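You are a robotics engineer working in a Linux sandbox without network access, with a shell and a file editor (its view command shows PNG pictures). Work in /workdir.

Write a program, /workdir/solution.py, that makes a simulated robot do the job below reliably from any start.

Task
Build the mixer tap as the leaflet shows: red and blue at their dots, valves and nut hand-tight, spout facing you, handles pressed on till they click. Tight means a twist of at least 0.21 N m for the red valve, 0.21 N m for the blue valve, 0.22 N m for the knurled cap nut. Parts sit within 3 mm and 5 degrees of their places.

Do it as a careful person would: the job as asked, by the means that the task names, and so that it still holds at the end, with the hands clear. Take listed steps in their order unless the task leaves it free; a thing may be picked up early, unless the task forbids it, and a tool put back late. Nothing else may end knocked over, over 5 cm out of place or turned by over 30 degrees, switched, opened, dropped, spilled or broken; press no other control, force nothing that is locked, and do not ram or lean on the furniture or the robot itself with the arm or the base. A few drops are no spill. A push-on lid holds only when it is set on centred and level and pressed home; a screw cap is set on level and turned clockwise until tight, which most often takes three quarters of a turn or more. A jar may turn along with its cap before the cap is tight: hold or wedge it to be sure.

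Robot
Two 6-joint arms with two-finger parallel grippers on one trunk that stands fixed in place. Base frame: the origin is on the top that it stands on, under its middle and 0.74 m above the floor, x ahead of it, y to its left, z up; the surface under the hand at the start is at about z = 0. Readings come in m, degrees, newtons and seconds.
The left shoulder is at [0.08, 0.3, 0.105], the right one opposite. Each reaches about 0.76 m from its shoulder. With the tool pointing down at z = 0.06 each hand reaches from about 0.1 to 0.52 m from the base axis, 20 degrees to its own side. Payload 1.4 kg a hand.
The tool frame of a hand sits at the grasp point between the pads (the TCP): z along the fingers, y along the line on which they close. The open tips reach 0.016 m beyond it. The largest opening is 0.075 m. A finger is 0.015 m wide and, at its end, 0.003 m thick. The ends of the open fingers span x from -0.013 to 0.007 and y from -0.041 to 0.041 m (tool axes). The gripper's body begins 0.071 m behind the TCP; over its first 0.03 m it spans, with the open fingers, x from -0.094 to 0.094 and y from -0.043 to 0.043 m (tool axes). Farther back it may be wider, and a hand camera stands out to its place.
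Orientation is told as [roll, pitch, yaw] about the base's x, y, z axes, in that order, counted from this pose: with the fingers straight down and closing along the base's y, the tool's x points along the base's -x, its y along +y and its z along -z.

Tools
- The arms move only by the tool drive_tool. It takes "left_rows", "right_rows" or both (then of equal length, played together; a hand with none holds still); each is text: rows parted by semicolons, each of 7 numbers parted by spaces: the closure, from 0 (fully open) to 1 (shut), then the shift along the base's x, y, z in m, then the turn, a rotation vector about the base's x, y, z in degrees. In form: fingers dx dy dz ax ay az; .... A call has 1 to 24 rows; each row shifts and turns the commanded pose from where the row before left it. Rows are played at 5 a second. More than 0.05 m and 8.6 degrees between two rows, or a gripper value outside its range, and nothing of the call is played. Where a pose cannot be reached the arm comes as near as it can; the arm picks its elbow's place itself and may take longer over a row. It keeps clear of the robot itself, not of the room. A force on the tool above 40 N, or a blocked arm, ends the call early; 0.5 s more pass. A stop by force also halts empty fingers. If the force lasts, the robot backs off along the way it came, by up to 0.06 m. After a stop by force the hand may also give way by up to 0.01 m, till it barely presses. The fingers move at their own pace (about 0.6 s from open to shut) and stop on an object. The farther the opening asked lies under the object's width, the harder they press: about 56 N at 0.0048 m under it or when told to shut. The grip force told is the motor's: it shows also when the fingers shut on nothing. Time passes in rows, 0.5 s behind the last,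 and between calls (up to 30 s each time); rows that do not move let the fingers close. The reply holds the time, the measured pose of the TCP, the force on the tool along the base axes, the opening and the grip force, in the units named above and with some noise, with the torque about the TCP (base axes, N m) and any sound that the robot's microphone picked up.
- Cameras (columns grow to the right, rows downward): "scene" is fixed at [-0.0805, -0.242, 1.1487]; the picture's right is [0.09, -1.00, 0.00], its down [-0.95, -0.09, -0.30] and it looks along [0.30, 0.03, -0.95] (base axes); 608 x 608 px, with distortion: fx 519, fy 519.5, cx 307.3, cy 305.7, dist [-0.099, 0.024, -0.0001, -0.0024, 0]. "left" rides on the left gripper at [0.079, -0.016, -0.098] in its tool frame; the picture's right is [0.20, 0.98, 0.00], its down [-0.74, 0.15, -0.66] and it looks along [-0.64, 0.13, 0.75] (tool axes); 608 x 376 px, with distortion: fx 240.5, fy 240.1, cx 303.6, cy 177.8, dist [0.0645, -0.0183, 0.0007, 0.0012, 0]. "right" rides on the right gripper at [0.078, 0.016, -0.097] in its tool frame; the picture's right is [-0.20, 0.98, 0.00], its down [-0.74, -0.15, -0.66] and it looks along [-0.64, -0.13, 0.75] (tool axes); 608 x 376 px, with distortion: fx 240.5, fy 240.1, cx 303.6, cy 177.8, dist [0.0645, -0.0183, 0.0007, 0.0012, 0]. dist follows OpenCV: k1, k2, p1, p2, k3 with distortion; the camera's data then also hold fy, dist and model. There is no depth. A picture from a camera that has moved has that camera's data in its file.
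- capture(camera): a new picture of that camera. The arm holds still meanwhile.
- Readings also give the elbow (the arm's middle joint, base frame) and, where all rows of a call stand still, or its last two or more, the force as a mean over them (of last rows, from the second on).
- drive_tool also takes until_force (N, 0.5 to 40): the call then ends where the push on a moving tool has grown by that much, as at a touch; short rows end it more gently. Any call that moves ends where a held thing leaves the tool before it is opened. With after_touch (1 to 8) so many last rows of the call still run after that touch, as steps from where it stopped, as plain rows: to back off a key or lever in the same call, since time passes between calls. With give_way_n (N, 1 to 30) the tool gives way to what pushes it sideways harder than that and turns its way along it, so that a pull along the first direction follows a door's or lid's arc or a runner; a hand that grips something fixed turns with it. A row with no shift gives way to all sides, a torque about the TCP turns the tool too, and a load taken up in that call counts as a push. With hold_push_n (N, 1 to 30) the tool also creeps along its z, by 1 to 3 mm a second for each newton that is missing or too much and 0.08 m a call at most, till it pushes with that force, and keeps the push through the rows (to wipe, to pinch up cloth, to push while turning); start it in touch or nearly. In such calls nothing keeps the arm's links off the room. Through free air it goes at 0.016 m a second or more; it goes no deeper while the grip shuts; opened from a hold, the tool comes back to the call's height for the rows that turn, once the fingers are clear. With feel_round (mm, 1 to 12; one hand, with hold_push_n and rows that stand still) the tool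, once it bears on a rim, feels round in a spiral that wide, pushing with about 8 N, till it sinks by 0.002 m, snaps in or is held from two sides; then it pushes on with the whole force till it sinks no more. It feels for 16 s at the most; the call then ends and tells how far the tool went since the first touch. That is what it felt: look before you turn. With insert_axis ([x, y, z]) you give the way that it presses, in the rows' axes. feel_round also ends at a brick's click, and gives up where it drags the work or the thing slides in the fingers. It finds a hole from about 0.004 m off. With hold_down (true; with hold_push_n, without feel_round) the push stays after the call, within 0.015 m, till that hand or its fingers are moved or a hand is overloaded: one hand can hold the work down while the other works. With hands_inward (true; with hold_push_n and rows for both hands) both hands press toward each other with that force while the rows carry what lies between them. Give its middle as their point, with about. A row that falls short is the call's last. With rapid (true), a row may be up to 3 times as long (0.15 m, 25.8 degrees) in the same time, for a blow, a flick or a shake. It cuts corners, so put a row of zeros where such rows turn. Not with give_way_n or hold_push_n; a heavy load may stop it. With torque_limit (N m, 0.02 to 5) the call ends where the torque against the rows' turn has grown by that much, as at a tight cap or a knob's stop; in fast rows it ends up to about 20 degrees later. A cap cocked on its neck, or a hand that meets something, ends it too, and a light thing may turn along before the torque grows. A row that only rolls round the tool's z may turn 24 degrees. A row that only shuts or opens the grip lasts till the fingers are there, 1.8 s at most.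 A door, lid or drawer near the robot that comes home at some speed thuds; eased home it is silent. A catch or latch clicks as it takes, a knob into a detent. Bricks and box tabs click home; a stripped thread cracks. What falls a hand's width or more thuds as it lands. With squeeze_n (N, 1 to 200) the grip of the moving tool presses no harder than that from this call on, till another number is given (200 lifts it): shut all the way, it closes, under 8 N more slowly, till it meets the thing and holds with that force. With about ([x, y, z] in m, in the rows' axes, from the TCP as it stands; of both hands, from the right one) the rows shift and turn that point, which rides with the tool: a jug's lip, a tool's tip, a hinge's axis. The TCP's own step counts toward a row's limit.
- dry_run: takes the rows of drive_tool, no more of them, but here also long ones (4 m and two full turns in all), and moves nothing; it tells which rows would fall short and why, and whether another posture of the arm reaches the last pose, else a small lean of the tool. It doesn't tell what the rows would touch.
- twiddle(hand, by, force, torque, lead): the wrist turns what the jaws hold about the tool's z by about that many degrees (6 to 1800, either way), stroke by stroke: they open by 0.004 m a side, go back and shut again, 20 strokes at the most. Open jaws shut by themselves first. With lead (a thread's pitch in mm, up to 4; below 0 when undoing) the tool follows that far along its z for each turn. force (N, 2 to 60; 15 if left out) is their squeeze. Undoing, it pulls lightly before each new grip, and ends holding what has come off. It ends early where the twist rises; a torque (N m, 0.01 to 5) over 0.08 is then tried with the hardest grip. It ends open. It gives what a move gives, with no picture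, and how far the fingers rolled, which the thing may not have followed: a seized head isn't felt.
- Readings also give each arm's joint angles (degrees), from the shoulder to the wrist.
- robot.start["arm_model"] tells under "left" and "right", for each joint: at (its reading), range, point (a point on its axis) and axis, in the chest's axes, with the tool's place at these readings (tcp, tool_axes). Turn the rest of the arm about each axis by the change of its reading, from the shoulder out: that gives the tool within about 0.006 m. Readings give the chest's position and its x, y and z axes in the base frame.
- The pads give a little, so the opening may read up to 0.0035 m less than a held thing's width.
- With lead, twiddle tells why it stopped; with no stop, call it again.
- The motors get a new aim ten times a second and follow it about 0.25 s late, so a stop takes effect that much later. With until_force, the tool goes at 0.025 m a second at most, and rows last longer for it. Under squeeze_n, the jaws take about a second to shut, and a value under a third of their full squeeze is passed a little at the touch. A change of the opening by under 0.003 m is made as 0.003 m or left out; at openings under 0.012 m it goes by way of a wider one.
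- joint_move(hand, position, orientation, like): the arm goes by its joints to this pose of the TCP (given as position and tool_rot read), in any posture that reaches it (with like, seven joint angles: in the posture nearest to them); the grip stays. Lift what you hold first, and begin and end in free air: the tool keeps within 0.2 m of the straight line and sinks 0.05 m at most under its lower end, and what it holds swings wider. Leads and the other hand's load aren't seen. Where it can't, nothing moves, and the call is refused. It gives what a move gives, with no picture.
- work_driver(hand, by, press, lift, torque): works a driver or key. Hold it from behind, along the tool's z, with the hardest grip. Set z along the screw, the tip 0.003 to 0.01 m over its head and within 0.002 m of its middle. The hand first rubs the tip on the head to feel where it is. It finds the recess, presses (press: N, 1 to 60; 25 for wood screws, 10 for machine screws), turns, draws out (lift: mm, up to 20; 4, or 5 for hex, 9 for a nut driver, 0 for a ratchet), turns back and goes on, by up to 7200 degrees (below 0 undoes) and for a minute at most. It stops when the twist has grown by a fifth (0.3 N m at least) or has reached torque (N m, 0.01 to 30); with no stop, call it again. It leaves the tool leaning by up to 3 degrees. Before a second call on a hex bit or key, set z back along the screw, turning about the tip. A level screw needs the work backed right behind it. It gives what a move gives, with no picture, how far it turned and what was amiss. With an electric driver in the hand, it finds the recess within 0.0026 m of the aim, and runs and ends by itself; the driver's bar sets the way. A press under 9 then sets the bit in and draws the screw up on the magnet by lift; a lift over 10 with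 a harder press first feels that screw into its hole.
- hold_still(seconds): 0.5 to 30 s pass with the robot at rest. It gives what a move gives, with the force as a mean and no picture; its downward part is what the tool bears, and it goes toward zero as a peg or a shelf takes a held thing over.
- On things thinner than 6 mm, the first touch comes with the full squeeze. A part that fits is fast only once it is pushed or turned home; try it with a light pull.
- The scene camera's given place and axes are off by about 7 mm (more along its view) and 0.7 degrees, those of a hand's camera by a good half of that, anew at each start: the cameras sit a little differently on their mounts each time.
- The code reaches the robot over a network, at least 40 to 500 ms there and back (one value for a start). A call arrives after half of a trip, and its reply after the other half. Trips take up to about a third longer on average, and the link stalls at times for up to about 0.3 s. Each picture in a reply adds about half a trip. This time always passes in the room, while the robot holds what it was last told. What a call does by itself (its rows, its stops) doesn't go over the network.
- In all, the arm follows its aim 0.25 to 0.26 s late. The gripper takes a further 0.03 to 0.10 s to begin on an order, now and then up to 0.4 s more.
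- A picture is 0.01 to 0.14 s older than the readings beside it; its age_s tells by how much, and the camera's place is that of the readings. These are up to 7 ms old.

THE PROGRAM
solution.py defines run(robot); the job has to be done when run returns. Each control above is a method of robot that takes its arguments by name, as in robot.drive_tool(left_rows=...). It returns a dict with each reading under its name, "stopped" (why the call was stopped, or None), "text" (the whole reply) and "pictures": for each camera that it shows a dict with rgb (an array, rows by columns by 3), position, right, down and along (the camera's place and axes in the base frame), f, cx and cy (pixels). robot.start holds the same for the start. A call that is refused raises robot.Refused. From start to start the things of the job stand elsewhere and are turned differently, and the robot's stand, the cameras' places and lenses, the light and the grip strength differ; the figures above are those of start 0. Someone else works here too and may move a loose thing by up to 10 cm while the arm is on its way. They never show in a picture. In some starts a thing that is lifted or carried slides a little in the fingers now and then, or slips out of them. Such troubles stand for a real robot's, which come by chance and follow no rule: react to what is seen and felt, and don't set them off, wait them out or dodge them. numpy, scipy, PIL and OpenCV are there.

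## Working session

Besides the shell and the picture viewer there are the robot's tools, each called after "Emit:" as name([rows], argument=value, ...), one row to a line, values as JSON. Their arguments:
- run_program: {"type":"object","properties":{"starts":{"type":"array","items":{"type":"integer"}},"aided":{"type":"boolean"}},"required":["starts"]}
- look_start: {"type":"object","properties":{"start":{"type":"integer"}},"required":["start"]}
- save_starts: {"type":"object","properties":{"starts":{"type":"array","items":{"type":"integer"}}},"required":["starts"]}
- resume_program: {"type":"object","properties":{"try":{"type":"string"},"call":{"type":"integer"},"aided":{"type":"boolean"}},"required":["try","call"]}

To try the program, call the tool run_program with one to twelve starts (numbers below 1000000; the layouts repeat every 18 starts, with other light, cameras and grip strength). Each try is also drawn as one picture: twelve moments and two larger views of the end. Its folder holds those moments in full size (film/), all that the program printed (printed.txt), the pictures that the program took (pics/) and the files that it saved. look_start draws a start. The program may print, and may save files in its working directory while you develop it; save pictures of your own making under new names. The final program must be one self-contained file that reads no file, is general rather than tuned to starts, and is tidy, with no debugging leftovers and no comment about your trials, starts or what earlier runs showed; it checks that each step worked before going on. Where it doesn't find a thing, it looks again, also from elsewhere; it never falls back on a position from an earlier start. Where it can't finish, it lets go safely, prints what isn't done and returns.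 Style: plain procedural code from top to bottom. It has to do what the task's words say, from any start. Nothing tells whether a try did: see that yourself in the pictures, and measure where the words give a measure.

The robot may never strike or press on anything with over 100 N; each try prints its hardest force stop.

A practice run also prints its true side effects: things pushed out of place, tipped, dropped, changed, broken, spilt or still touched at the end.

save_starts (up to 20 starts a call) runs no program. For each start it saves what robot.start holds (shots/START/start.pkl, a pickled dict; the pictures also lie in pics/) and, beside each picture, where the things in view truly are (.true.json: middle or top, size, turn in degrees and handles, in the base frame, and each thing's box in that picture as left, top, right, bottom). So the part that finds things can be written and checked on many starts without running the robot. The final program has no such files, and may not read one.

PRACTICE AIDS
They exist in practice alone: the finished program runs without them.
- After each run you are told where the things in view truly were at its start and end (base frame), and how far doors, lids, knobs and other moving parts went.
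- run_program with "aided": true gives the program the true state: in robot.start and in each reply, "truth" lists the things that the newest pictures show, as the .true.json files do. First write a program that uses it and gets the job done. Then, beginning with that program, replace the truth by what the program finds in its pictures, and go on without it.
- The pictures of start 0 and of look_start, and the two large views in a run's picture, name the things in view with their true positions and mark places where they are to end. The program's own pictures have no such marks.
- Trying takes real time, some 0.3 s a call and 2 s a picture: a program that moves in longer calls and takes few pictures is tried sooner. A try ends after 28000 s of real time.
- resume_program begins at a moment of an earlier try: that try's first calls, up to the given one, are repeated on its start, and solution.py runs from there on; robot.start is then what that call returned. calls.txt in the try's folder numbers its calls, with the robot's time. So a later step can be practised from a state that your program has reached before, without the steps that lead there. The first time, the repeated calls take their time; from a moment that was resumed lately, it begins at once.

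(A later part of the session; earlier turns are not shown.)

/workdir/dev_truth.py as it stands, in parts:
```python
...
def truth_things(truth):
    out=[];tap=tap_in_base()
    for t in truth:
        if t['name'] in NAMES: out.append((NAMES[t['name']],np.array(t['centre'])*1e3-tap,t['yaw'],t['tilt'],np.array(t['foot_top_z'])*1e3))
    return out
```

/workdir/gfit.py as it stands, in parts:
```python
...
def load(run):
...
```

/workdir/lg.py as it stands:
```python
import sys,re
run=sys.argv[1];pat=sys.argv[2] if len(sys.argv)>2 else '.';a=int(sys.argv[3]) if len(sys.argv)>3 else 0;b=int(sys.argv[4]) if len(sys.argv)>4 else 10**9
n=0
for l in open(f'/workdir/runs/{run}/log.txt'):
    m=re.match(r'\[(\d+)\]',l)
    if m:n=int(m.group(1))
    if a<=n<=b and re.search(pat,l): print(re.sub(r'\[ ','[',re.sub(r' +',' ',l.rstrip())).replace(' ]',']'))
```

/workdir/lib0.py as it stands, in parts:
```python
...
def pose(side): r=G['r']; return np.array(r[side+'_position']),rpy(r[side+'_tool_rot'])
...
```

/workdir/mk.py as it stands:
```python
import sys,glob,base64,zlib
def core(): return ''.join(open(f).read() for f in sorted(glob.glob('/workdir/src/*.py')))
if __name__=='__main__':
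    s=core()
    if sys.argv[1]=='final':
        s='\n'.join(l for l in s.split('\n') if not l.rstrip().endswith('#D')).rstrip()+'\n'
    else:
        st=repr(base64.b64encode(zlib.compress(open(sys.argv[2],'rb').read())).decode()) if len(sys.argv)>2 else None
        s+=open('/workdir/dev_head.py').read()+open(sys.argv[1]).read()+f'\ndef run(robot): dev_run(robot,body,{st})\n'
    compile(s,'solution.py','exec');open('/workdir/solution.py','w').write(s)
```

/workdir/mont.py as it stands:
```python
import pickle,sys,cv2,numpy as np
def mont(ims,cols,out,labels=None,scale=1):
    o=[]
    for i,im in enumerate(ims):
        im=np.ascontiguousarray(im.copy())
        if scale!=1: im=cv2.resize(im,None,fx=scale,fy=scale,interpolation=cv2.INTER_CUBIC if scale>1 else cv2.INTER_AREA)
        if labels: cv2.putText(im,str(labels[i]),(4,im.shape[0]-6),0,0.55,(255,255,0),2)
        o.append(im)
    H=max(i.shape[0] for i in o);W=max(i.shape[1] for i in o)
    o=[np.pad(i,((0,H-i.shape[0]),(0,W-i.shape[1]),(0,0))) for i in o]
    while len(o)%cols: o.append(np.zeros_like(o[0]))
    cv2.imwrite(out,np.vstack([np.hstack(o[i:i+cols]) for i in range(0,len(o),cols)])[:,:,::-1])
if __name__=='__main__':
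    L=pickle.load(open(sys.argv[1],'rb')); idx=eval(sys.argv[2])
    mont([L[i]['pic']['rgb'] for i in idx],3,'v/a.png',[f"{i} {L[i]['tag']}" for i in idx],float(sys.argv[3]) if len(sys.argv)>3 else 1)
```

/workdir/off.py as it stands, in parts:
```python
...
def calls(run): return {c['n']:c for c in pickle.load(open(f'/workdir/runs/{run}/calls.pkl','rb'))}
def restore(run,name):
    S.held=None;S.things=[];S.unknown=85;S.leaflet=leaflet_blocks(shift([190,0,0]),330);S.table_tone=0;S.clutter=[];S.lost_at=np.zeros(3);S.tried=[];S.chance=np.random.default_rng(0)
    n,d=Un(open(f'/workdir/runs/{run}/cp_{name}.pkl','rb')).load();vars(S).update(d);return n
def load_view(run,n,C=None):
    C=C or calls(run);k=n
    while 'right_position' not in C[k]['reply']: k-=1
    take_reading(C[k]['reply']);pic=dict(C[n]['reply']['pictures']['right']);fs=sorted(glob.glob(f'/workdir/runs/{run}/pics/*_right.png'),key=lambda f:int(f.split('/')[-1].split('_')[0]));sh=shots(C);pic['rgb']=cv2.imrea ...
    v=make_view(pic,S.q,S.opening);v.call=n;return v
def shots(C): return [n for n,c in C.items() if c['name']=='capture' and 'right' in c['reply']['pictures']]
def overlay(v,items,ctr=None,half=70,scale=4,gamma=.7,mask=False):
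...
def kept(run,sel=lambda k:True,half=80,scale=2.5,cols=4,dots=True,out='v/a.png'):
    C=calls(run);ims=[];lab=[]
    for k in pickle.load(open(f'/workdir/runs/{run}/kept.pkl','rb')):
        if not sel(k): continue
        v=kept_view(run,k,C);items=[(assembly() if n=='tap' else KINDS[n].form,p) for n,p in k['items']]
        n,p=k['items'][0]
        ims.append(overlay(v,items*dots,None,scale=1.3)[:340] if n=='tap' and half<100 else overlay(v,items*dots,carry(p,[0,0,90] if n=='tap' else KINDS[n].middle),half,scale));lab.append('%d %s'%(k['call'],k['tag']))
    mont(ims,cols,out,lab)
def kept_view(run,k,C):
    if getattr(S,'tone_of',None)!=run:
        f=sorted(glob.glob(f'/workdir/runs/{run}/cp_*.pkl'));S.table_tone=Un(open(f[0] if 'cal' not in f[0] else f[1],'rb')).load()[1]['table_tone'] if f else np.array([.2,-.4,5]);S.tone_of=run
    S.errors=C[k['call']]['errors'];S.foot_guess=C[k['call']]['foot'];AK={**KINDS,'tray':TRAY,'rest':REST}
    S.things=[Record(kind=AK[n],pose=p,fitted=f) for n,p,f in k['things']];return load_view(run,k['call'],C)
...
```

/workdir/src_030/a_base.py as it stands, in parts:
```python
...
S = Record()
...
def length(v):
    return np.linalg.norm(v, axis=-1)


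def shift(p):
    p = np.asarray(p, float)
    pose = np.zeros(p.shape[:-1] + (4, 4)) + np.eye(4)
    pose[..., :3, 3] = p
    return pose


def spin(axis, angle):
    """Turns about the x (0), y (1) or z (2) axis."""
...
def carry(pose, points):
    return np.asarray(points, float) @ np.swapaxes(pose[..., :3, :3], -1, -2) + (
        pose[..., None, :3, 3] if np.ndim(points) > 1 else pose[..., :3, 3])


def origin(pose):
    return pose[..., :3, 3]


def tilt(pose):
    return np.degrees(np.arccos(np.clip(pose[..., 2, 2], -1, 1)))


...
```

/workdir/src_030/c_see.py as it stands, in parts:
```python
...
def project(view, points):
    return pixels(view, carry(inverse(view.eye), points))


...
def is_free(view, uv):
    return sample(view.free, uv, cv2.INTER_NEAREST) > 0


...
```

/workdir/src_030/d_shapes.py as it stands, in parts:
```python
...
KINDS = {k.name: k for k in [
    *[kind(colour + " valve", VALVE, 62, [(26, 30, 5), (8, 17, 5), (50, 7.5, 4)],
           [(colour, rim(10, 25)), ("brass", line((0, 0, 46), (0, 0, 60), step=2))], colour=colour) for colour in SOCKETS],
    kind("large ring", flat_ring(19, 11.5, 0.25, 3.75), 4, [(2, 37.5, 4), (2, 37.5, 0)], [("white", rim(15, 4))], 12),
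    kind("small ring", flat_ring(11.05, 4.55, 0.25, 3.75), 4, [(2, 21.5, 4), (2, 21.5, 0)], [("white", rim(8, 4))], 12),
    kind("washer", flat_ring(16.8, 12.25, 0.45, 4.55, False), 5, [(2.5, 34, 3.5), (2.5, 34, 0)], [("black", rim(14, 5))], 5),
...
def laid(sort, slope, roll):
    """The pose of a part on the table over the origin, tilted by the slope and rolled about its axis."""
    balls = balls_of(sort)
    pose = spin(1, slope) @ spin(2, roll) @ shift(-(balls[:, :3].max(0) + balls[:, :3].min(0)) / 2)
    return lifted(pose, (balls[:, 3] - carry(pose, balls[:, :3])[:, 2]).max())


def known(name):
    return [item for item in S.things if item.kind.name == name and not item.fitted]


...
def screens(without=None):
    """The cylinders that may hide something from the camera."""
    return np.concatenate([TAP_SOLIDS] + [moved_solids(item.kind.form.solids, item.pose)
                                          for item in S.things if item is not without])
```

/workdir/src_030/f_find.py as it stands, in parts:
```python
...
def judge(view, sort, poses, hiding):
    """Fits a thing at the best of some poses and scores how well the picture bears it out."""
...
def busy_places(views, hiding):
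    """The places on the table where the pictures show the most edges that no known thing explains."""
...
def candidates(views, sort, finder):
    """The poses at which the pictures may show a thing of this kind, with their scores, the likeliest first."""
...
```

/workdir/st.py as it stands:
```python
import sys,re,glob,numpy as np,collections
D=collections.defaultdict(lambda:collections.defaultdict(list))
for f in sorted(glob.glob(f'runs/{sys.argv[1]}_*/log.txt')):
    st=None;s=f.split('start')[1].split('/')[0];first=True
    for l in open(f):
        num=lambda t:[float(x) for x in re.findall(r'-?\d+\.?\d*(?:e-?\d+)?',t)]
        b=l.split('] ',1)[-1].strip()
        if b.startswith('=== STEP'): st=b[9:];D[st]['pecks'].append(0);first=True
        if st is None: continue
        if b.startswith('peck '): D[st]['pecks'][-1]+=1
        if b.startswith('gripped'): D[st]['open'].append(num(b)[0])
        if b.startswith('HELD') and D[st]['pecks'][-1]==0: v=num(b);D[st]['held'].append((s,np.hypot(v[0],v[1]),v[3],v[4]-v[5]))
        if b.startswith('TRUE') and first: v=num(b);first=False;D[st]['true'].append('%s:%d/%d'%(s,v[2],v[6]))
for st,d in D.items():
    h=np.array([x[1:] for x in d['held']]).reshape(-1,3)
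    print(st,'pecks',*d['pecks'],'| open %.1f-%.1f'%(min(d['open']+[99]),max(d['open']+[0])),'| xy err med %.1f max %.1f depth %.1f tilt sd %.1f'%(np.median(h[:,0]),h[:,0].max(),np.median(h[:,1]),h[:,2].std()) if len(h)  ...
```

View /workdir/v/a.png

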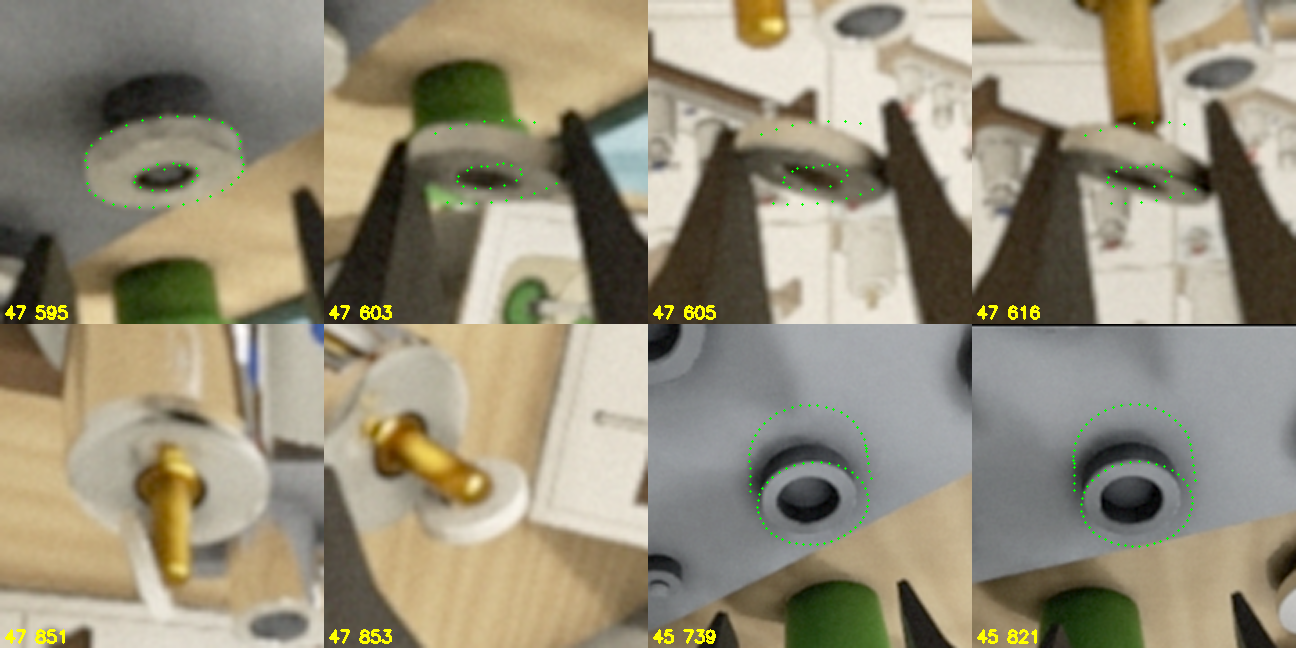

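```bash
cd /workdir && export OMP_NUM_THREADS=1; cat > rg.py <<'E'
import sys,re,glob,numpy as np
num=lambda t:[float(x) for x in re.findall(r'-?\d+\.?\d*(?:e-?\d+)?',t)]
R=[]
for f in sorted(sum([glob.glob(f'runs/{p}_*/log.txt') for p in sys.argv[1].split(',')],[])):
    s=f.split('start')[1].split('/')[0];cur=None
    for l in open(f):
        b=l.split('] ',1)[-1].strip()
        if b.startswith('take '): cur=dict(s=s,name=b[5:].split(' lean')[0],lean=num(b)[0],reach=num(b)[4],q=num(b)[6:],call=num(l)[0]) 
        if cur is None: continue
        if b.startswith('settle'): cur['off']=num(b)[:3]
        if b.startswith('gripped') and 'g' not in cur: cur['g']=num(b);cur['goff']=cur['off']
        if b.startswith('hold') and 'h' not in cur: cur['h']=num(b)
        if b.startswith('HELD') and 'g' in cur: cur['t']=num(b);R.append(cur);cur=None
for r in sorted(R,key=lambda r:(r['name'],r['lean'])):
    if r['name']==sys.argv[2]: print(r['s'],int(r['call']),'lean',r['lean'],'reach',r['reach'],'open %.1f F %.0f pt %.1f %.1f %.1f'%tuple(r['g']),'| hold %.2f'%r['h'][0],'dx %.1f dz %.1f'%(r['h'][6],r['h'][8]),'| tilt %.0f true %.0f'%tuple(r['t'][-2:]))
E
python rg.py 025,027,030 'small ring'; python rg.py 027,030 'large ring' | awk '$NF>3'; python rg.py 027,030 washer | awk '$NF>3'
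for s in 40 46; do python lg.py 030_start$s 'TROUB|left the|take |found' | grep -B2 -A2 "slipped" | cut -c1-170; done; grep -h -B3 "slipped" runs/025_*/log.txt | cut -c1-150 | grep "left the\|TROUB" | head
```

```text
19 951 lean 5.0 reach 0.0 open 20.1 F 9 pt 1.5 -0.1 15.5 | hold 0.68 dx 0.7 dz -0.2 | tilt 1 true 1
19 504 lean 10.0 reach 4.0 open 21.3 F 13 pt 1.9 -0.2 10.7 | hold 0.58 dx -3.5 dz -0.3 | tilt 1 true 8
19 645 lean 10.0 reach 4.0 open 19.8 F 11 pt 1.1 0.2 10.5 | hold 0.61 dx 0.1 dz 0.2 | tilt 2 true 2
34 795 lean 10.0 reach 0.0 open 20.0 F 7 pt 2.6 0.1 16.9 | hold 0.63 dx 1.0 dz -0.7 | tilt 2 true 0
20 682 lean 15.0 reach 3.5 open 19.8 F 53 pt 1.7 0.2 11.0 | hold 0.62 dx -0.2 dz 19.8 | tilt 1 true 2
32 513 lean 15.0 reach 4.0 open 20.4 F 13 pt 2.0 -0.7 10.9 | hold 0.42 dx -2.9 dz 0.2 | tilt 1 true 2
33 481 lean 15.0 reach 4.0 open 20.1 F 14 pt 2.2 -0.8 10.6 | hold 0.60 dx -1.9 dz 0.0 | tilt 1 true 2
33 509 lean 15.0 reach 4.0 open 20.7 F 13 pt 1.7 -0.5 11.4 | hold 0.57 dx -0.1 dz 0.1 | tilt 1 true 2
35 522 lean 15.0 reach 4.0 open 19.8 F 12 pt 2.0 0.1 10.8 | hold 0.55 dx -2.6 dz -0.3 | tilt 1 true 1
35 561 lean 15.0 reach 4.0 open 20.5 F 13 pt 1.9 -0.7 10.7 | hold 0.61 dx -0.8 dz 0.1 | tilt 1 true 1
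38 427 lean 15.0 reach 4.0 open 20.7 F 12 pt 2.8 -0.0 11.2 | hold 0.36 dx -3.0 dz -0.7 | tilt 2 true 15
38 473 lean 15.0 reach 4.0 open 20.7 F 14 pt 0.5 0.1 9.7 | hold 0.66 dx -1.3 dz -0.1 | tilt 2 true 1
41 519 lean 15.0 reach 4.0 open 21.0 F 14 pt 1.4 -0.4 10.5 | hold 0.32 dx -2.4 dz 0.2 | tilt 1 true 1
41 548 lean 15.0 reach 4.0 open 21.0 F 12 pt 1.7 -0.7 10.5 | hold 0.55 dx 0.1 dz 0.3 | tilt 1 true 2
42 494 lean 15.0 reach 4.0 open 21.3 F 10 pt 1.8 0.8 10.5 | hold 0.52 dx -2.6 dz 0.1 | tilt 1 true 1
42 522 lean 15.0 reach 4.0 open 21.1 F 15 pt 0.9 -0.1 11.1 | hold 0.54 dx -3.5 dz -0.2 | tilt 1 true 1
49 474 lean 15.0 reach 4.0 open 21.0 F 13 pt 0.5 -0.1 10.2 | hold 0.42 dx -1.6 dz -0.1 | tilt 3 true 6
49 514 lean 15.0 reach 4.0 open 21.0 F 13 pt 1.9 -0.4 9.6 | hold 0.53 dx -2.5 dz -0.3 | tilt 1 true 1
54 552 lean 15.0 reach 4.0 open 20.9 F 15 pt 1.8 0.5 11.7 | hold 0.48 dx -1.9 dz -0.1 | tilt 0 true 1
54 582 lean 15.0 reach 4.0 open 20.2 F 13 pt 1.6 -0.1 10.8 | hold 0.60 dx -2.1 dz 0.4 | tilt 1 true 2
21 422 lean 20.0 reach 3.5 open 20.7 F 54 pt 2.6 -0.7 14.0 | hold 0.69 dx -0.4 dz 20.7 | tilt 1 true 2
22 469 lean 20.0 reach 3.5 open 20.6 F 56 pt 2.4 -0.4 10.3 | hold 0.59 dx -0.1 dz 20.6 | tilt 1 true 1
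25 456 lean 20.0 reach 4.0 open 19.8 F 15 pt 2.6 -0.2 10.8 | hold 0.57 dx -1.5 dz -0.2 | tilt 0 true 1
25 495 lean 20.0 reach 4.0 open 21.3 F 14 pt 2.6 -1.9 11.7 | hold 0.79 dx 1.3 dz -0.3 | tilt 0 true 2
39 461 lean 20.0 reach 4.0 open 19.8 F 12 pt 1.6 -0.9 11.3 | hold 0.52 dx -1.3 dz 0.0 | tilt 1 true 6
40 514 lean 20.0 reach 4.0 open 21.0 F 14 pt 2.0 -0.5 10.2 | hold 0.54 dx -1.4 dz -0.1 | tilt 5 true 7
44 460 lean 20.0 reach 4.0 open 21.0 F 15 pt 2.2 -0.3 10.1 | hold 0.63 dx -1.3 dz 0.3 | tilt 0 true 1
45 551 lean 20.0 reach 4.0 open 21.1 F 15 pt 2.5 0.2 11.3 | hold 0.56 dx -1.6 dz -0.3 | tilt 1 true 1
46 520 lean 20.0 reach 4.0 open 21.1 F 15 pt 2.0 -0.1 10.4 | hold 0.57 dx -0.4 dz -0.2 | tilt 0 true 1
48 500 lean 20.0 reach 4.0 open 21.1 F 14 pt 1.8 0.2 11.2 | hold 0.70 dx -0.7 dz -0.2 | tilt 0 true 1
26 422 lean 25.0 reach 3.5 open 20.5 F 58 pt 2.7 0.3 11.3 | hold 0.69 dx -0.1 dz 20.5 | tilt 1 true 2
28 491 lean 25.0 reach 3.5 open 20.6 F 57 pt -0.4 -0.6 9.9 | hold 0.64 dx -0.1 dz 20.6 | tilt 1 true 2
32 543 lean 25.0 reach 4.0 open 21.1 F 13 pt 2.3 0.1 10.6 | hold 0.74 dx -1.7 dz -0.0 | tilt 1 true 1
39 493 lean 25.0 reach 4.0 open 21.0 F 14 pt 2.9 0.4 10.3 | hold 0.76 dx -2.8 dz 0.0 | tilt 0 true 1
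40 550 lean 25.0 reach 4.0 open 21.3 F 8 pt 1.8 -0.6 10.7 | hold 0.73 dx 1.0 dz -0.3 | tilt 1 true 1
44 491 lean 25.0 reach 4.0 open 21.0 F 16 pt 2.8 -0.8 11.5 | hold 0.68 dx -1.5 dz 0.1 | tilt 2 true 2
46 551 lean 25.0 reach 4.0 open 21.4 F 8 pt 2.0 0.7 11.7 | hold 0.72 dx 3.0 dz 0.5 | tilt 2 true 4
47 560 lean 25.0 reach 4.0 open 21.5 F 8 pt 1.7 -0.0 11.2 | hold 0.66 dx 0.8 dz 0.0 | tilt 1 true 1
48 528 lean 25.0 reach 4.0 open 20.3 F 12 pt 2.7 0.2 12.2 | hold 0.31 dx -1.4 dz -0.2 | tilt 2 true 7
21 477 lean 30.0 reach 3.5 open 19.9 F 54 pt 3.1 0.1 12.9 | hold 0.27 dx -0.2 dz 19.9 | tilt 5 true 23
22 509 lean 30.0 reach 3.5 open 20.6 F 56 pt 2.5 1.2 12.3 | hold 0.75 dx -0.2 dz 20.6 | tilt 2 true 3
26 448 lean 30.0 reach 3.5 open 20.5 F 58 pt 4.2 -0.2 12.3 | hold 0.79 dx -0.1 dz 20.5 | tilt 1 true 1
29 609 lean 30.0 reach 3.5 open 20.5 F 58 pt 3.5 -0.4 11.6 | hold 0.77 dx 0.0 dz 20.5 | tilt 1 true 2
34 502 lean 30.0 reach 4.0 open 21.2 F 13 pt 2.6 -0.4 10.7 | hold 0.79 dx -0.6 dz -0.4 | tilt 1 true 1
45 581 lean 30.0 reach 4.0 open 21.2 F 14 pt 1.9 -0.3 10.9 | hold 0.72 dx 1.2 dz 0.1 | tilt 1 true 2
28 518 lean 35.0 reach 3.5 open 19.3 F 57 pt 3.1 0.9 11.4 | hold 0.66 dx 0.0 dz 19.3 | tilt 1 true 19
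34 569 lean 35.0 reach 4.0 open 20.0 F 10 pt 3.7 -0.1 11.2 | hold 0.61 dx -2.2 dz 0.7 | tilt 1 true 19
47 590 lean 35.0 reach 4.0 open 20.9 F 12 pt 4.2 -0.1 11.8 | hold 0.44 dx -2.6 dz 0.2 | tilt 2 true 21
29 656 lean 40.0 reach 3.5 open 20.5 F 58 pt 3.4 -0.3 11.9 | hold 0.76 dx -0.0 dz 20.5 | tilt 18 true 0
34 907 lean 40.0 reach 4.0 open 36.2 F 12 pt 2.3 0.1 10.2 | hold 0.63 dx 1.9 dz -0.1 | tilt 16 true 16
[613] take spout lean 20 cost 1.94 (34, 35.5, 12) 5.5 [1.72 26.4 89.56 54.65 106.97 60.81]
[624] stopped stopped in row 2 (right hand): the held thing left the tool; the commanded pose is now the measured one []
[625] TROUBLE the spout slipped out of the fingers
[660] found spout 0.59 [-88.6 -42.1 45.4 95.7 -149.04 26.41]
[665] take spout lean -90 cost 39.22 (39, 35.5, 7) 5.5 [-7.51 17.73 108.2 41.59 74.02 30.02]
[725] take nut lean 10 cost 4.06 (10, 35, 5.5) 5.5 [-45.37 -28.63 148.78 53.59 84.38 -47.65]
[734] stopped stopped in row 5 (right hand): the held thing left the tool; the commanded pose is now the measured one []
[735] TROUBLE the nut slipped out of the fingers
[773] found nut 0.55 [0.02 -0.02 0.02 -203.34 -251.87 -0.03]
[774] take nut lean 15 cost 3.95 (10, 35, 5.5) 5.5 [-48.63 -34.46 151.28 52.47 101.45 37.59]
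[160] TROUBLE a part slipped out of the fingers
[408] TROUBLE a part slipped out of the fingers
[754] TROUBLE a part slipped out of the fingers
[87] TROUBLE a part slipped out of the fingers
[108] TROUBLE a part slipped out of the fingers
[128] TROUBLE a part slipped out of the fingers
```

```bash
cd /workdir && export OMP_NUM_THREADS=1; for s in 42 45 46 48; do echo "== $s"; python lg.py 030_start$s '.' | grep -B9 "did not get round" | grep -v "^--" | grep "take\|settle\|TROUB" | cut -c1-120; done | head -70; python st.py 030 | cut -c1-200
```

```text
== 42
[555] take large ring lean 15 cost 1.93 (2, 37.5, 4) 5.5 [32.46 42.76 66.25 55.55 89.07 6.27]
[559] settle [0.71 1.18 0.3] [1.2, 0.9, 0.9]
[561] settle [-1.61 -0.46 -1.98] [0.8, 0.2, -0.1]
[562] settle [0.92 0.28 1.2] [0.4, -0.3, 0.5]
[563] settle [1.05 1.08 -1.11] [0.0, -0.9, 1.4]
[564] settle [-0.4 -0.08 -1.58] [-0.4, 0.3, -0.5]
[565] settle [-0.19 -0.97 -2.97] [-3.4, -1.4, -0.5]
[565] TROUBLE the fingers did not get round the large ring
== 45
[154] take red valve lean -65 cost 11.49 (26, 30, 5) 5.5 [64.31 44.89 61.8 62.19 114.78 64.53]
[158] settle [0.59 0.62 1.62] [-0.4, -0.4, 0.5]
[160] settle [-0.13 0.63 -0.96] [2.4, 3.7, 0.4]
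[161] settle [-0.2 0.18 -1.35] [2.5, 4.1, 0.5]
[162] settle [-0.46 -0.91 -1.25] [-0.5, -2.0, -0.5]
[163] settle [1.69 0.51 0.86] [1.6, 4.0, 0.2]
[164] settle [-1.69 -1.19 -3.84] [1.3, 4.2, 0.3]
[164] TROUBLE the fingers did not get round the red valve
[689] settle [-0.46 0.81 -6.] [3.4, 3.8, 0.5]
[690] settle [0.39 -0.02 -1.14] [2.7, 3.0, 0.9]
[692] settle [-0.87 0.55 0.05] [1.2, 1.3, -0.6]
[693] settle [0.32 -0.69 1.38] [0.4, 1.5, -0.7]
[694] settle [0.43 -0.68 3.77] [-1.1, -1.7, -1.3]
[695] settle [0.98 1.4 4.36] [0.8, 1.5, -0.4]
[696] settle [-0.31 -0.92 -3.94] [-1.8, -2.0, -0.6]
[696] TROUBLE the fingers did not get round the large ring
== 46
[242] settle [3.11 1.2 4.42] [1.0, 2.2, 1.5]
[243] settle [1.3 -0.22 -1.92] [0.0, 0.7, -0.1]
[245] settle [-0.26 0.42 -0.63] [1.1, 1.3, 1.7]
[246] settle [-1.56 -0.19 -1.91] [2.1, 3.0, 0.6]
[247] settle [-0.09 -0.19 -2.99] [1.4, 2.0, 0.4]
[248] settle [0.38 -0.17 -1.4] [-0.3, -0.4, 0.4]
[249] settle [0.5 0.81 2.87] [0.0, 0.3, -0.6]
[249] TROUBLE the fingers did not get round the red valve
[580] take large ring lean 25 cost 4.04 (2, 37.5, 4) 5.5 [42.24 48.62 56.77 49.07 90.75 -0.13]
[584] settle [1.23 0.5 -1.19] [3.9, 3.6, 0.4]
[586] settle [-0.78 0.26 0.79] [-4.8, -2.9, -0.8]
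[587] settle [1.38 1.07 3.88] [0.8, 0.5, 0.4]
[588] settle [-0.64 -0.23 -2.52] [0.3, -0.1, 0.7]
[589] settle [-0.54 -0.47 -4.32] [1.0, 0.3, 0.2]
[590] settle [-1.02 -1.22 -3.18] [2.3, 2.1, 1.7]
[590] TROUBLE the fingers did not get round the large ring
[675] settle [2.31 0.85 2.53] [0.8, 0.0, 0.5]
[676] settle [0.55 -1.39 -3.38] [1.3, 0.9, -0.4]
[678] settle [-0.69 -0.55 0.86] [-3.0, -4.0, -0.6]
[679] settle [1.45 0.69 -0.84] [0.3, 0.2, -0.2]
[680] settle [0.39 -0.33 -2.2] [3.3, 1.8, 0.8]
[681] settle [-0.94 -0.71 -3.22] [-4.0, -4.1, -1.3]
[682] settle [0.84 0.79 2.97] [-0.1, -1.2, -0.4]
[682] TROUBLE the fingers did not get round the large ring
== 48
[578] settle [-0.69 -0.39 -7.28] [0.8, 0.6, 1.0]
[579] settle [0.59 1.26 3.72] [-1.1, -1.8, -0.6]
[581] settle [0.01 0.08 3.19] [2.3, 2.0, 0.2]
[582] settle [0.07 0.87 3.16] [2.7, 2.1, 0.6]
[583] settle [-1.64 -0.78 -3.61] [-1.9, -3.4, -0.2]
[584] settle [1.45 0.51 3.75] [-1.1, -0.7, -0.1]
[585] settle [0.49 1.05 2.87] [0.9, -0.3, -0.3]
[585] TROUBLE the fingers did not get round the large ring
0 washer pecks 1 1 2 1 1 3 1 1 2 1 | open 32.8-33.6 | xy err med 0.8 max 2.9 depth 0.7 tilt sd 0.9 | 40:84/0 41:84/0 42:84/0 44:84/0 45:84/0 46:84/0 47:84/0 48:84/0 49:84/0 54:84/0
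1 washer pecks 2 1 1 3 1 1 3 1 1 1 | open 32.5-33.6 | xy err med 0.9 max 3.5 depth 1.2 tilt sd 0.8 | 40:84/0 41:84/0 42:84/0 44:84/0 45:84/0 46:84/0 47:85/20 48:84/0 49:84/0 54:84/0
2 red valve pecks 1 1 3 1 1 1 1 2 1 1 | open 29.0-29.7 | xy err med 0.6 max 2.0 depth -0.1 tilt sd 0.9 | 40:105/0 41:105/0 42:105/0 44:105/0 45:105/0 46:105/0 47:105/0 48:105/0 49:105/0 54:105/0
3 blue valve pecks 2 1 2 1 1 1 2 2 1 1 | open 28.7-29.7 | xy err med 1.0 max 2.7 depth 0.6 tilt sd 1.2 | 40:105/0 41:105/0 42:105/0 44:105/0 45:105/0 46:105/0 47:105/0 48:105/0 49:105/0 54:105/0
4 shroud pecks 3 3 1 1 1 1 2 2 1 7 | open 41.6-42.9 | xy err med 1.0 max 5.1 depth -0.5 tilt sd 0.8 | 40:86/0 41:86/0 42:86/0 44:86/0 45:86/0 46:86/0 47:86/0 48:86/0 49:86/0 54:86/0
5 shroud pecks 1 3 2 1 1 1 1 1 2 1 | open 41.7-42.9 | xy err med 1.2 max 4.1 depth -0.0 tilt sd 1.5 | 40:86/0 41:86/0 42:86/0 44:86/0 45:86/0 46:86/0 47:86/0 48:86/0 49:86/0 54:86/0
6 small ring pecks 1 1 1 1 1 1 1 1 2 1 | open 20.9-21.5 | xy err med 1.3 max 3.0 depth 1.6 tilt sd 1.3 | 40:112/0 41:112/0 42:112/0 44:112/0 45:112/0 46:112/0 47:112/0 48:112/0 49:112/0 54:112/0
7 small ring pecks 1 1 1 2 1 1 2 2 1 2 | open 20.2-21.4 | xy err med 0.8 max 2.9 depth 0.6 tilt sd 5.7 | 40:112/0 41:112/0 42:112/0 44:112/0 45:112/0 46:112/0 47:128/79 48:112/0 49:112/0 54:112/0
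8 large ring pecks 1 1 1 1 1 1 1 1 1 | open 35.7-37.2 | xy err med 1.1 max 1.9 depth 1.2 tilt sd 0.7 | 40:65/0 41:65/0 42:65/0 44:65/0 45:65/0 46:65/0 48:65/0 49:65/0 54:65/0
9 spout pecks 2 1 1 1 1 1 1 1 1 | open 34.3-35.3 | xy err med 1.6 max 3.6 depth 0.1 tilt sd 1.1 | 40:102/2 41:102/2 42:102/2 44:102/2 45:102/2 46:102/2 48:102/2 49:102/2 54:102/2
10 large ring pecks 1 1 1 1 1 1 1 1 1 | open 35.8-37.2 | xy err med 0.9 max 1.7 depth 0.8 tilt sd 0.5 | 40:117/2 41:117/2 42:117/2 44:117/2 45:117/2 46:117/2 48:117/2 49:117/2 54:117/2
11 nut pecks 1 2 4 1 0 1 1 1 1 | open 24.6-35.0 | xy err med 1.0 max 1.9 depth 0.5 tilt sd 0.7 | 40:138/0 41:138/0 42:138/0 44:138/0 46:138/0 48:138/0 49:138/0 54:138/0
12 red handle pecks 1 1 1 1 1 1 1 1 | open 48.8-49.0 | xy err med 1.4 max 2.8 depth 2.0 tilt sd 0.8 | 40:129/0 41:129/0 42:129/0 44:129/0 46:129/0 48:129/0 49:129/0 54:129/0
13 blue handle pecks 1 2 2 2 1 1 1 1 | open 48.8-49.0 | xy err med 0.9 max 2.5 depth 0.5 tilt sd 1.1 | 40:129/0 41:129/0 42:129/0 44:129/0 46:129/0 48:129/0 49:129/0 54:129/0
```

```bash
cd /workdir && export OMP_NUM_THREADS=1; cat d2.py | head -30; cat > fm.py <<'E'
# replays a search: fm.py RUN checkpoint first last kind
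exec(open('/workdir/off.py').read())
run,cp,a,b,name=sys.argv[1:6];restore(run,cp);C=calls(run);sort=KINDS[name]
ns=[n for n in shots(C) if int(a)<=n<=int(b)];views=[load_view(run,n,C) for n in ns]
T=[t for n in ns for t in truth_things(C[n]['reply'].get('truth') or []) if t[0]==name];print('truth',T[-1:])
S.things=[i for i in S.things if i.kind is not sort or (len(known(name))>1 and T and length(carry(i.pose,sort.middle)-T[-1][1])>40)]
for f in (standing_finds,toppled_finds)[:1+bool(sort.falls)]:
    t=time.time()
    for p,s in candidates(views,sort,f)[:4]: print(f.__name__,round(s,2),carry(p,sort.middle),tilt(p).round())
    print('t',time.time()-t)
print(busy_places(views,screens()))
if T:
    vs=sorted((v for v in views if is_free(v,project(v,T[-1][1]))),key=lambda v:length(origin(v.eye)-T[-1][1]))[:8]
    mont([overlay(v,[],T[-1][1],60,2.6) for v in vs],4,'v/a.png',[str(v.call) for v in vs])
E
cat dev_truth.py; python fm.py 030_start45 det 114 148 nut
```

```text
exec(open('off.py').read());exec(open('dev_truth.py').read())
if len(sys.argv)<3: LOG=io.StringIO()
run=sys.argv[1]
restore(run,'cal');n0=Un(open(f'runs/{run}/cp_cal.pkl','rb')).load()[0];C=calls(run);vs=[load_view(run,n,C) for n in shots(C) if n<=n0 or run<'020']
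T={}
for c in C.values():
    for t in c['reply'].get('truth') or []:
        if c['n']<=n0 or run<'020': T[(t['name'],tuple(t['centre']))]=t
TT=truth_things(T.values());t0=time.time()
take_stock(vs);o=[]
for sort in KINDS.values():
    o+=['MISSING '+sort.name]*missing(sort)
    for i in known(sort.name):
        p=carry(i.pose,sort.middle if sort.name!='spout' else [54.5,0,37]);d=min([length((t[1]-p)) for t in TT if t[0]==sort.name]+[999])
        if d>5: o.append('%s off %.0f %s'%(sort.name,d,p.round()))
S.unknown=0;S.robot=Record(count=max(C))
if run<'020': os.chdir('runs/'+run);checkpoint('det')
print(run,'%.0fs'%(time.time()-t0),o)
NAMES={'black sealing washer':'washer','valve shroud':'shroud','small white ring':'small ring','large white ring':'large ring','swivel spout':'spout','red valve':'red valve','blue valve':'blue valve','red-capped handle':'red handle','blue-capped handle':'blue handle','knurled cap nut':'nut'}
def tap_in_base():
    f=origin(ARM_FOOT)-origin(arm_foot(S.errors));return np.array([348 if f[0]>323 else 298,round(f[1]/50)*50,0])
def truth_things(truth):
    out=[];tap=tap_in_base()
    for t in truth:
        if t['name'] in NAMES: out.append((NAMES[t['name']],np.array(t['centre'])*1e3-tap,t['yaw'],t['tilt'],np.array(t['foot_top_z'])*1e3))
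    return out
truth [('nut', array([-52.,  36.,  17.]), -101.0, 89, array([-6., 40.]))]
standing_finds 0.68 [-82.17 257.07  21.  ] 0.0
standing_finds 0.66 [-80.58 195.04  21.01] 0.0
standing_finds 0.58 [117.54 204.5   20.98] 0.0
standing_finds 0.49 [117.91 199.59  20.99] 0.0
t 1.8219935894012451
toppled_finds 0.59 [-80.73 197.39  12.53] 176.0
toppled_finds 0.58 [-91.69 335.9   17.12] 177.0
toppled_finds 0.36 [-18.38 199.93  14.44] 174.0
toppled_finds 0.34 [ -36.33 -186.79   15.9 ] 89.0
t 2.272554874420166
[array([-88., 318.,  20.]), array([ -36., -178.,   20.]), array([-76., 162.,  20.]), array([-56.,  34.,  20.]), array([-16., 166.,  20.]), array([-280.,  110.,   20.])]
```

View /workdir/v/a.png

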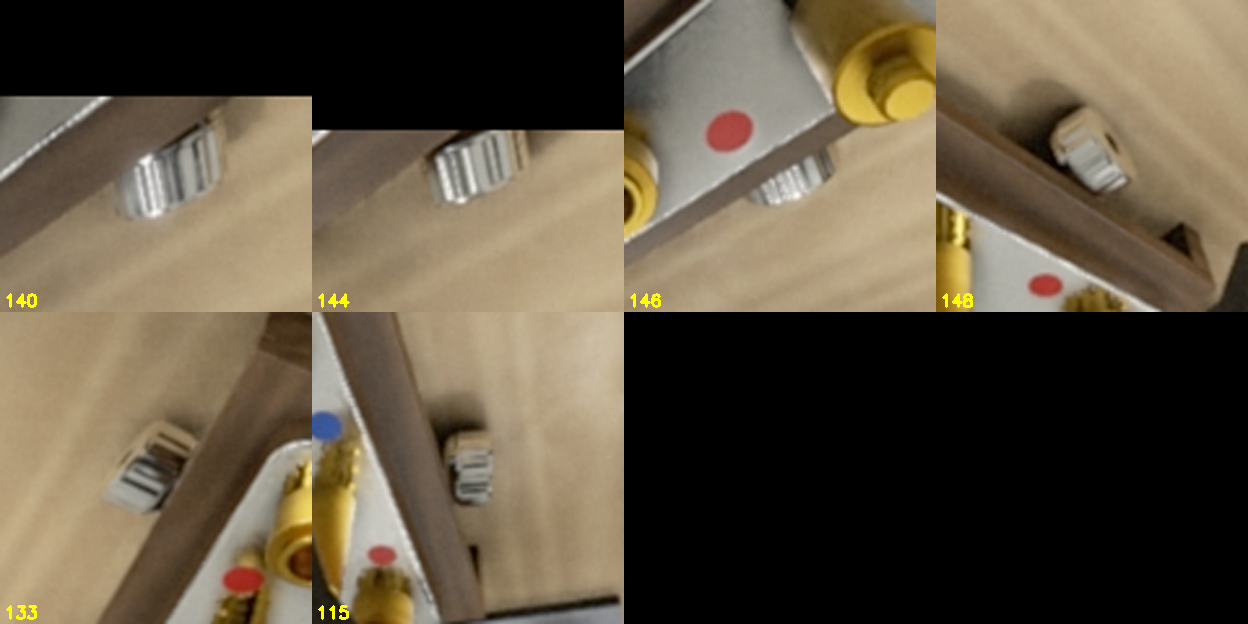

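```bash
cd /workdir && export OMP_NUM_THREADS=1; python - <<'E'
s=open('fm.py').read()
s=s.replace("ns=[n for n","K=pickle.load(open(f'runs/{run}/kept.pkl','rb'));kept_view(run,[k for k in K if k['call']<int(a)][-1],C)\nns=[n for n")
s=s.replace("S.things=[i for i in S.things if i.kind is not sort or (len(known(name))>1 and T and length(carry(i.pose,sort.middle)-T[-1][1])>40)]","S.things.remove(min(known(name),key=lambda i:-i.pose[2,3]))")
s=s.replace("[:4]: print","[:6]: print")
open('fm.py','w').write(s)
E
python fm.py 030_start45 det 114 148 nut; python - <<'E'
exec(open('/workdir/off.py').read())
run='030_start45';restore(run,'det');C=calls(run);K=pickle.load(open(f'runs/{run}/kept.pkl','rb'));kept_view(run,[k for k in K if k['call']<114][-1],C)
sort=KINDS['nut'];S.things.remove(known('nut')[0]);ims=[];hid=screens()
for n in (140,144,146,148,133,115):
    v=load_view(run,n,C);P=[shift([-52,36,0])@spin(2,y)@laid(sort,90,0) for y in range(0,360,10)]
    f=judge(v,sort,P,hid);print(n,round(f.score,2),round(f.edges,2),round(f.share,2),carry(f.pose,sort.middle),f.pose[:3,2])
    ims.append(overlay(v,[(sort.form,f.pose,hid)],[-52,36,17],45,3.4))
mont(ims,3,'v/a.png')
E
```

```text
truth [('nut', array([-52.,  36.,  17.]), -101.0, 89, array([-6., 40.]))]
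standing_finds 0.68 [-82.17 257.07  21.  ] 0.0
standing_finds 0.66 [-80.58 195.04  21.01] 0.0
standing_finds 0.58 [117.54 204.5   20.98] 0.0
standing_finds 0.49 [117.91 199.59  20.99] 0.0
standing_finds 0.45 [-76.09 188.67  21.01] 0.0
standing_finds 0.39 [-17.69 263.44  21.  ] 0.0
t 1.8724994659423828
toppled_finds 0.59 [-80.73 197.39  12.53] 176.0
toppled_finds 0.58 [-91.69 335.9   17.12] 177.0
toppled_finds 0.36 [-18.38 199.93  14.44] 174.0
toppled_finds 0.26 [-53.68  35.86  15.55] 89.0
toppled_finds 0.25 [-91.14 338.89  16.87] 85.0
toppled_finds 0.23 [-92.21 346.76  16.29] 89.0
t 2.1879875659942627
[array([-88., 318.,  20.]), array([-76., 162.,  20.]), array([-56.,  34.,  20.]), array([-16., 166.,  20.]), array([-280.,  110.,   20.]), array([ 180., -106.,   20.])]
140 0.5 0.59 0.49 [-47.5   35.36  16.47] [ 0.18  0.98 -0.04]
144 0.19 0.22 0.43 [-49.98  30.09  16.86] [ 1.   -0.06  0.03]
146 0.45 0.53 0.28 [-53.08  39.19  17.14] [-0.87  0.49 -0.01]
148 0.35 0.42 0.93 [-54.2   35.34  16.07] [-0.98  0.18  0.01]
133 0.23 0.27 0.74 [-54.83  37.15  17.42] [-0.99  0.14  0.01]
115 0.22 0.26 0.85 [-49.28  33.74  17.  ] [ 0.98 -0.17 -0.01]
```

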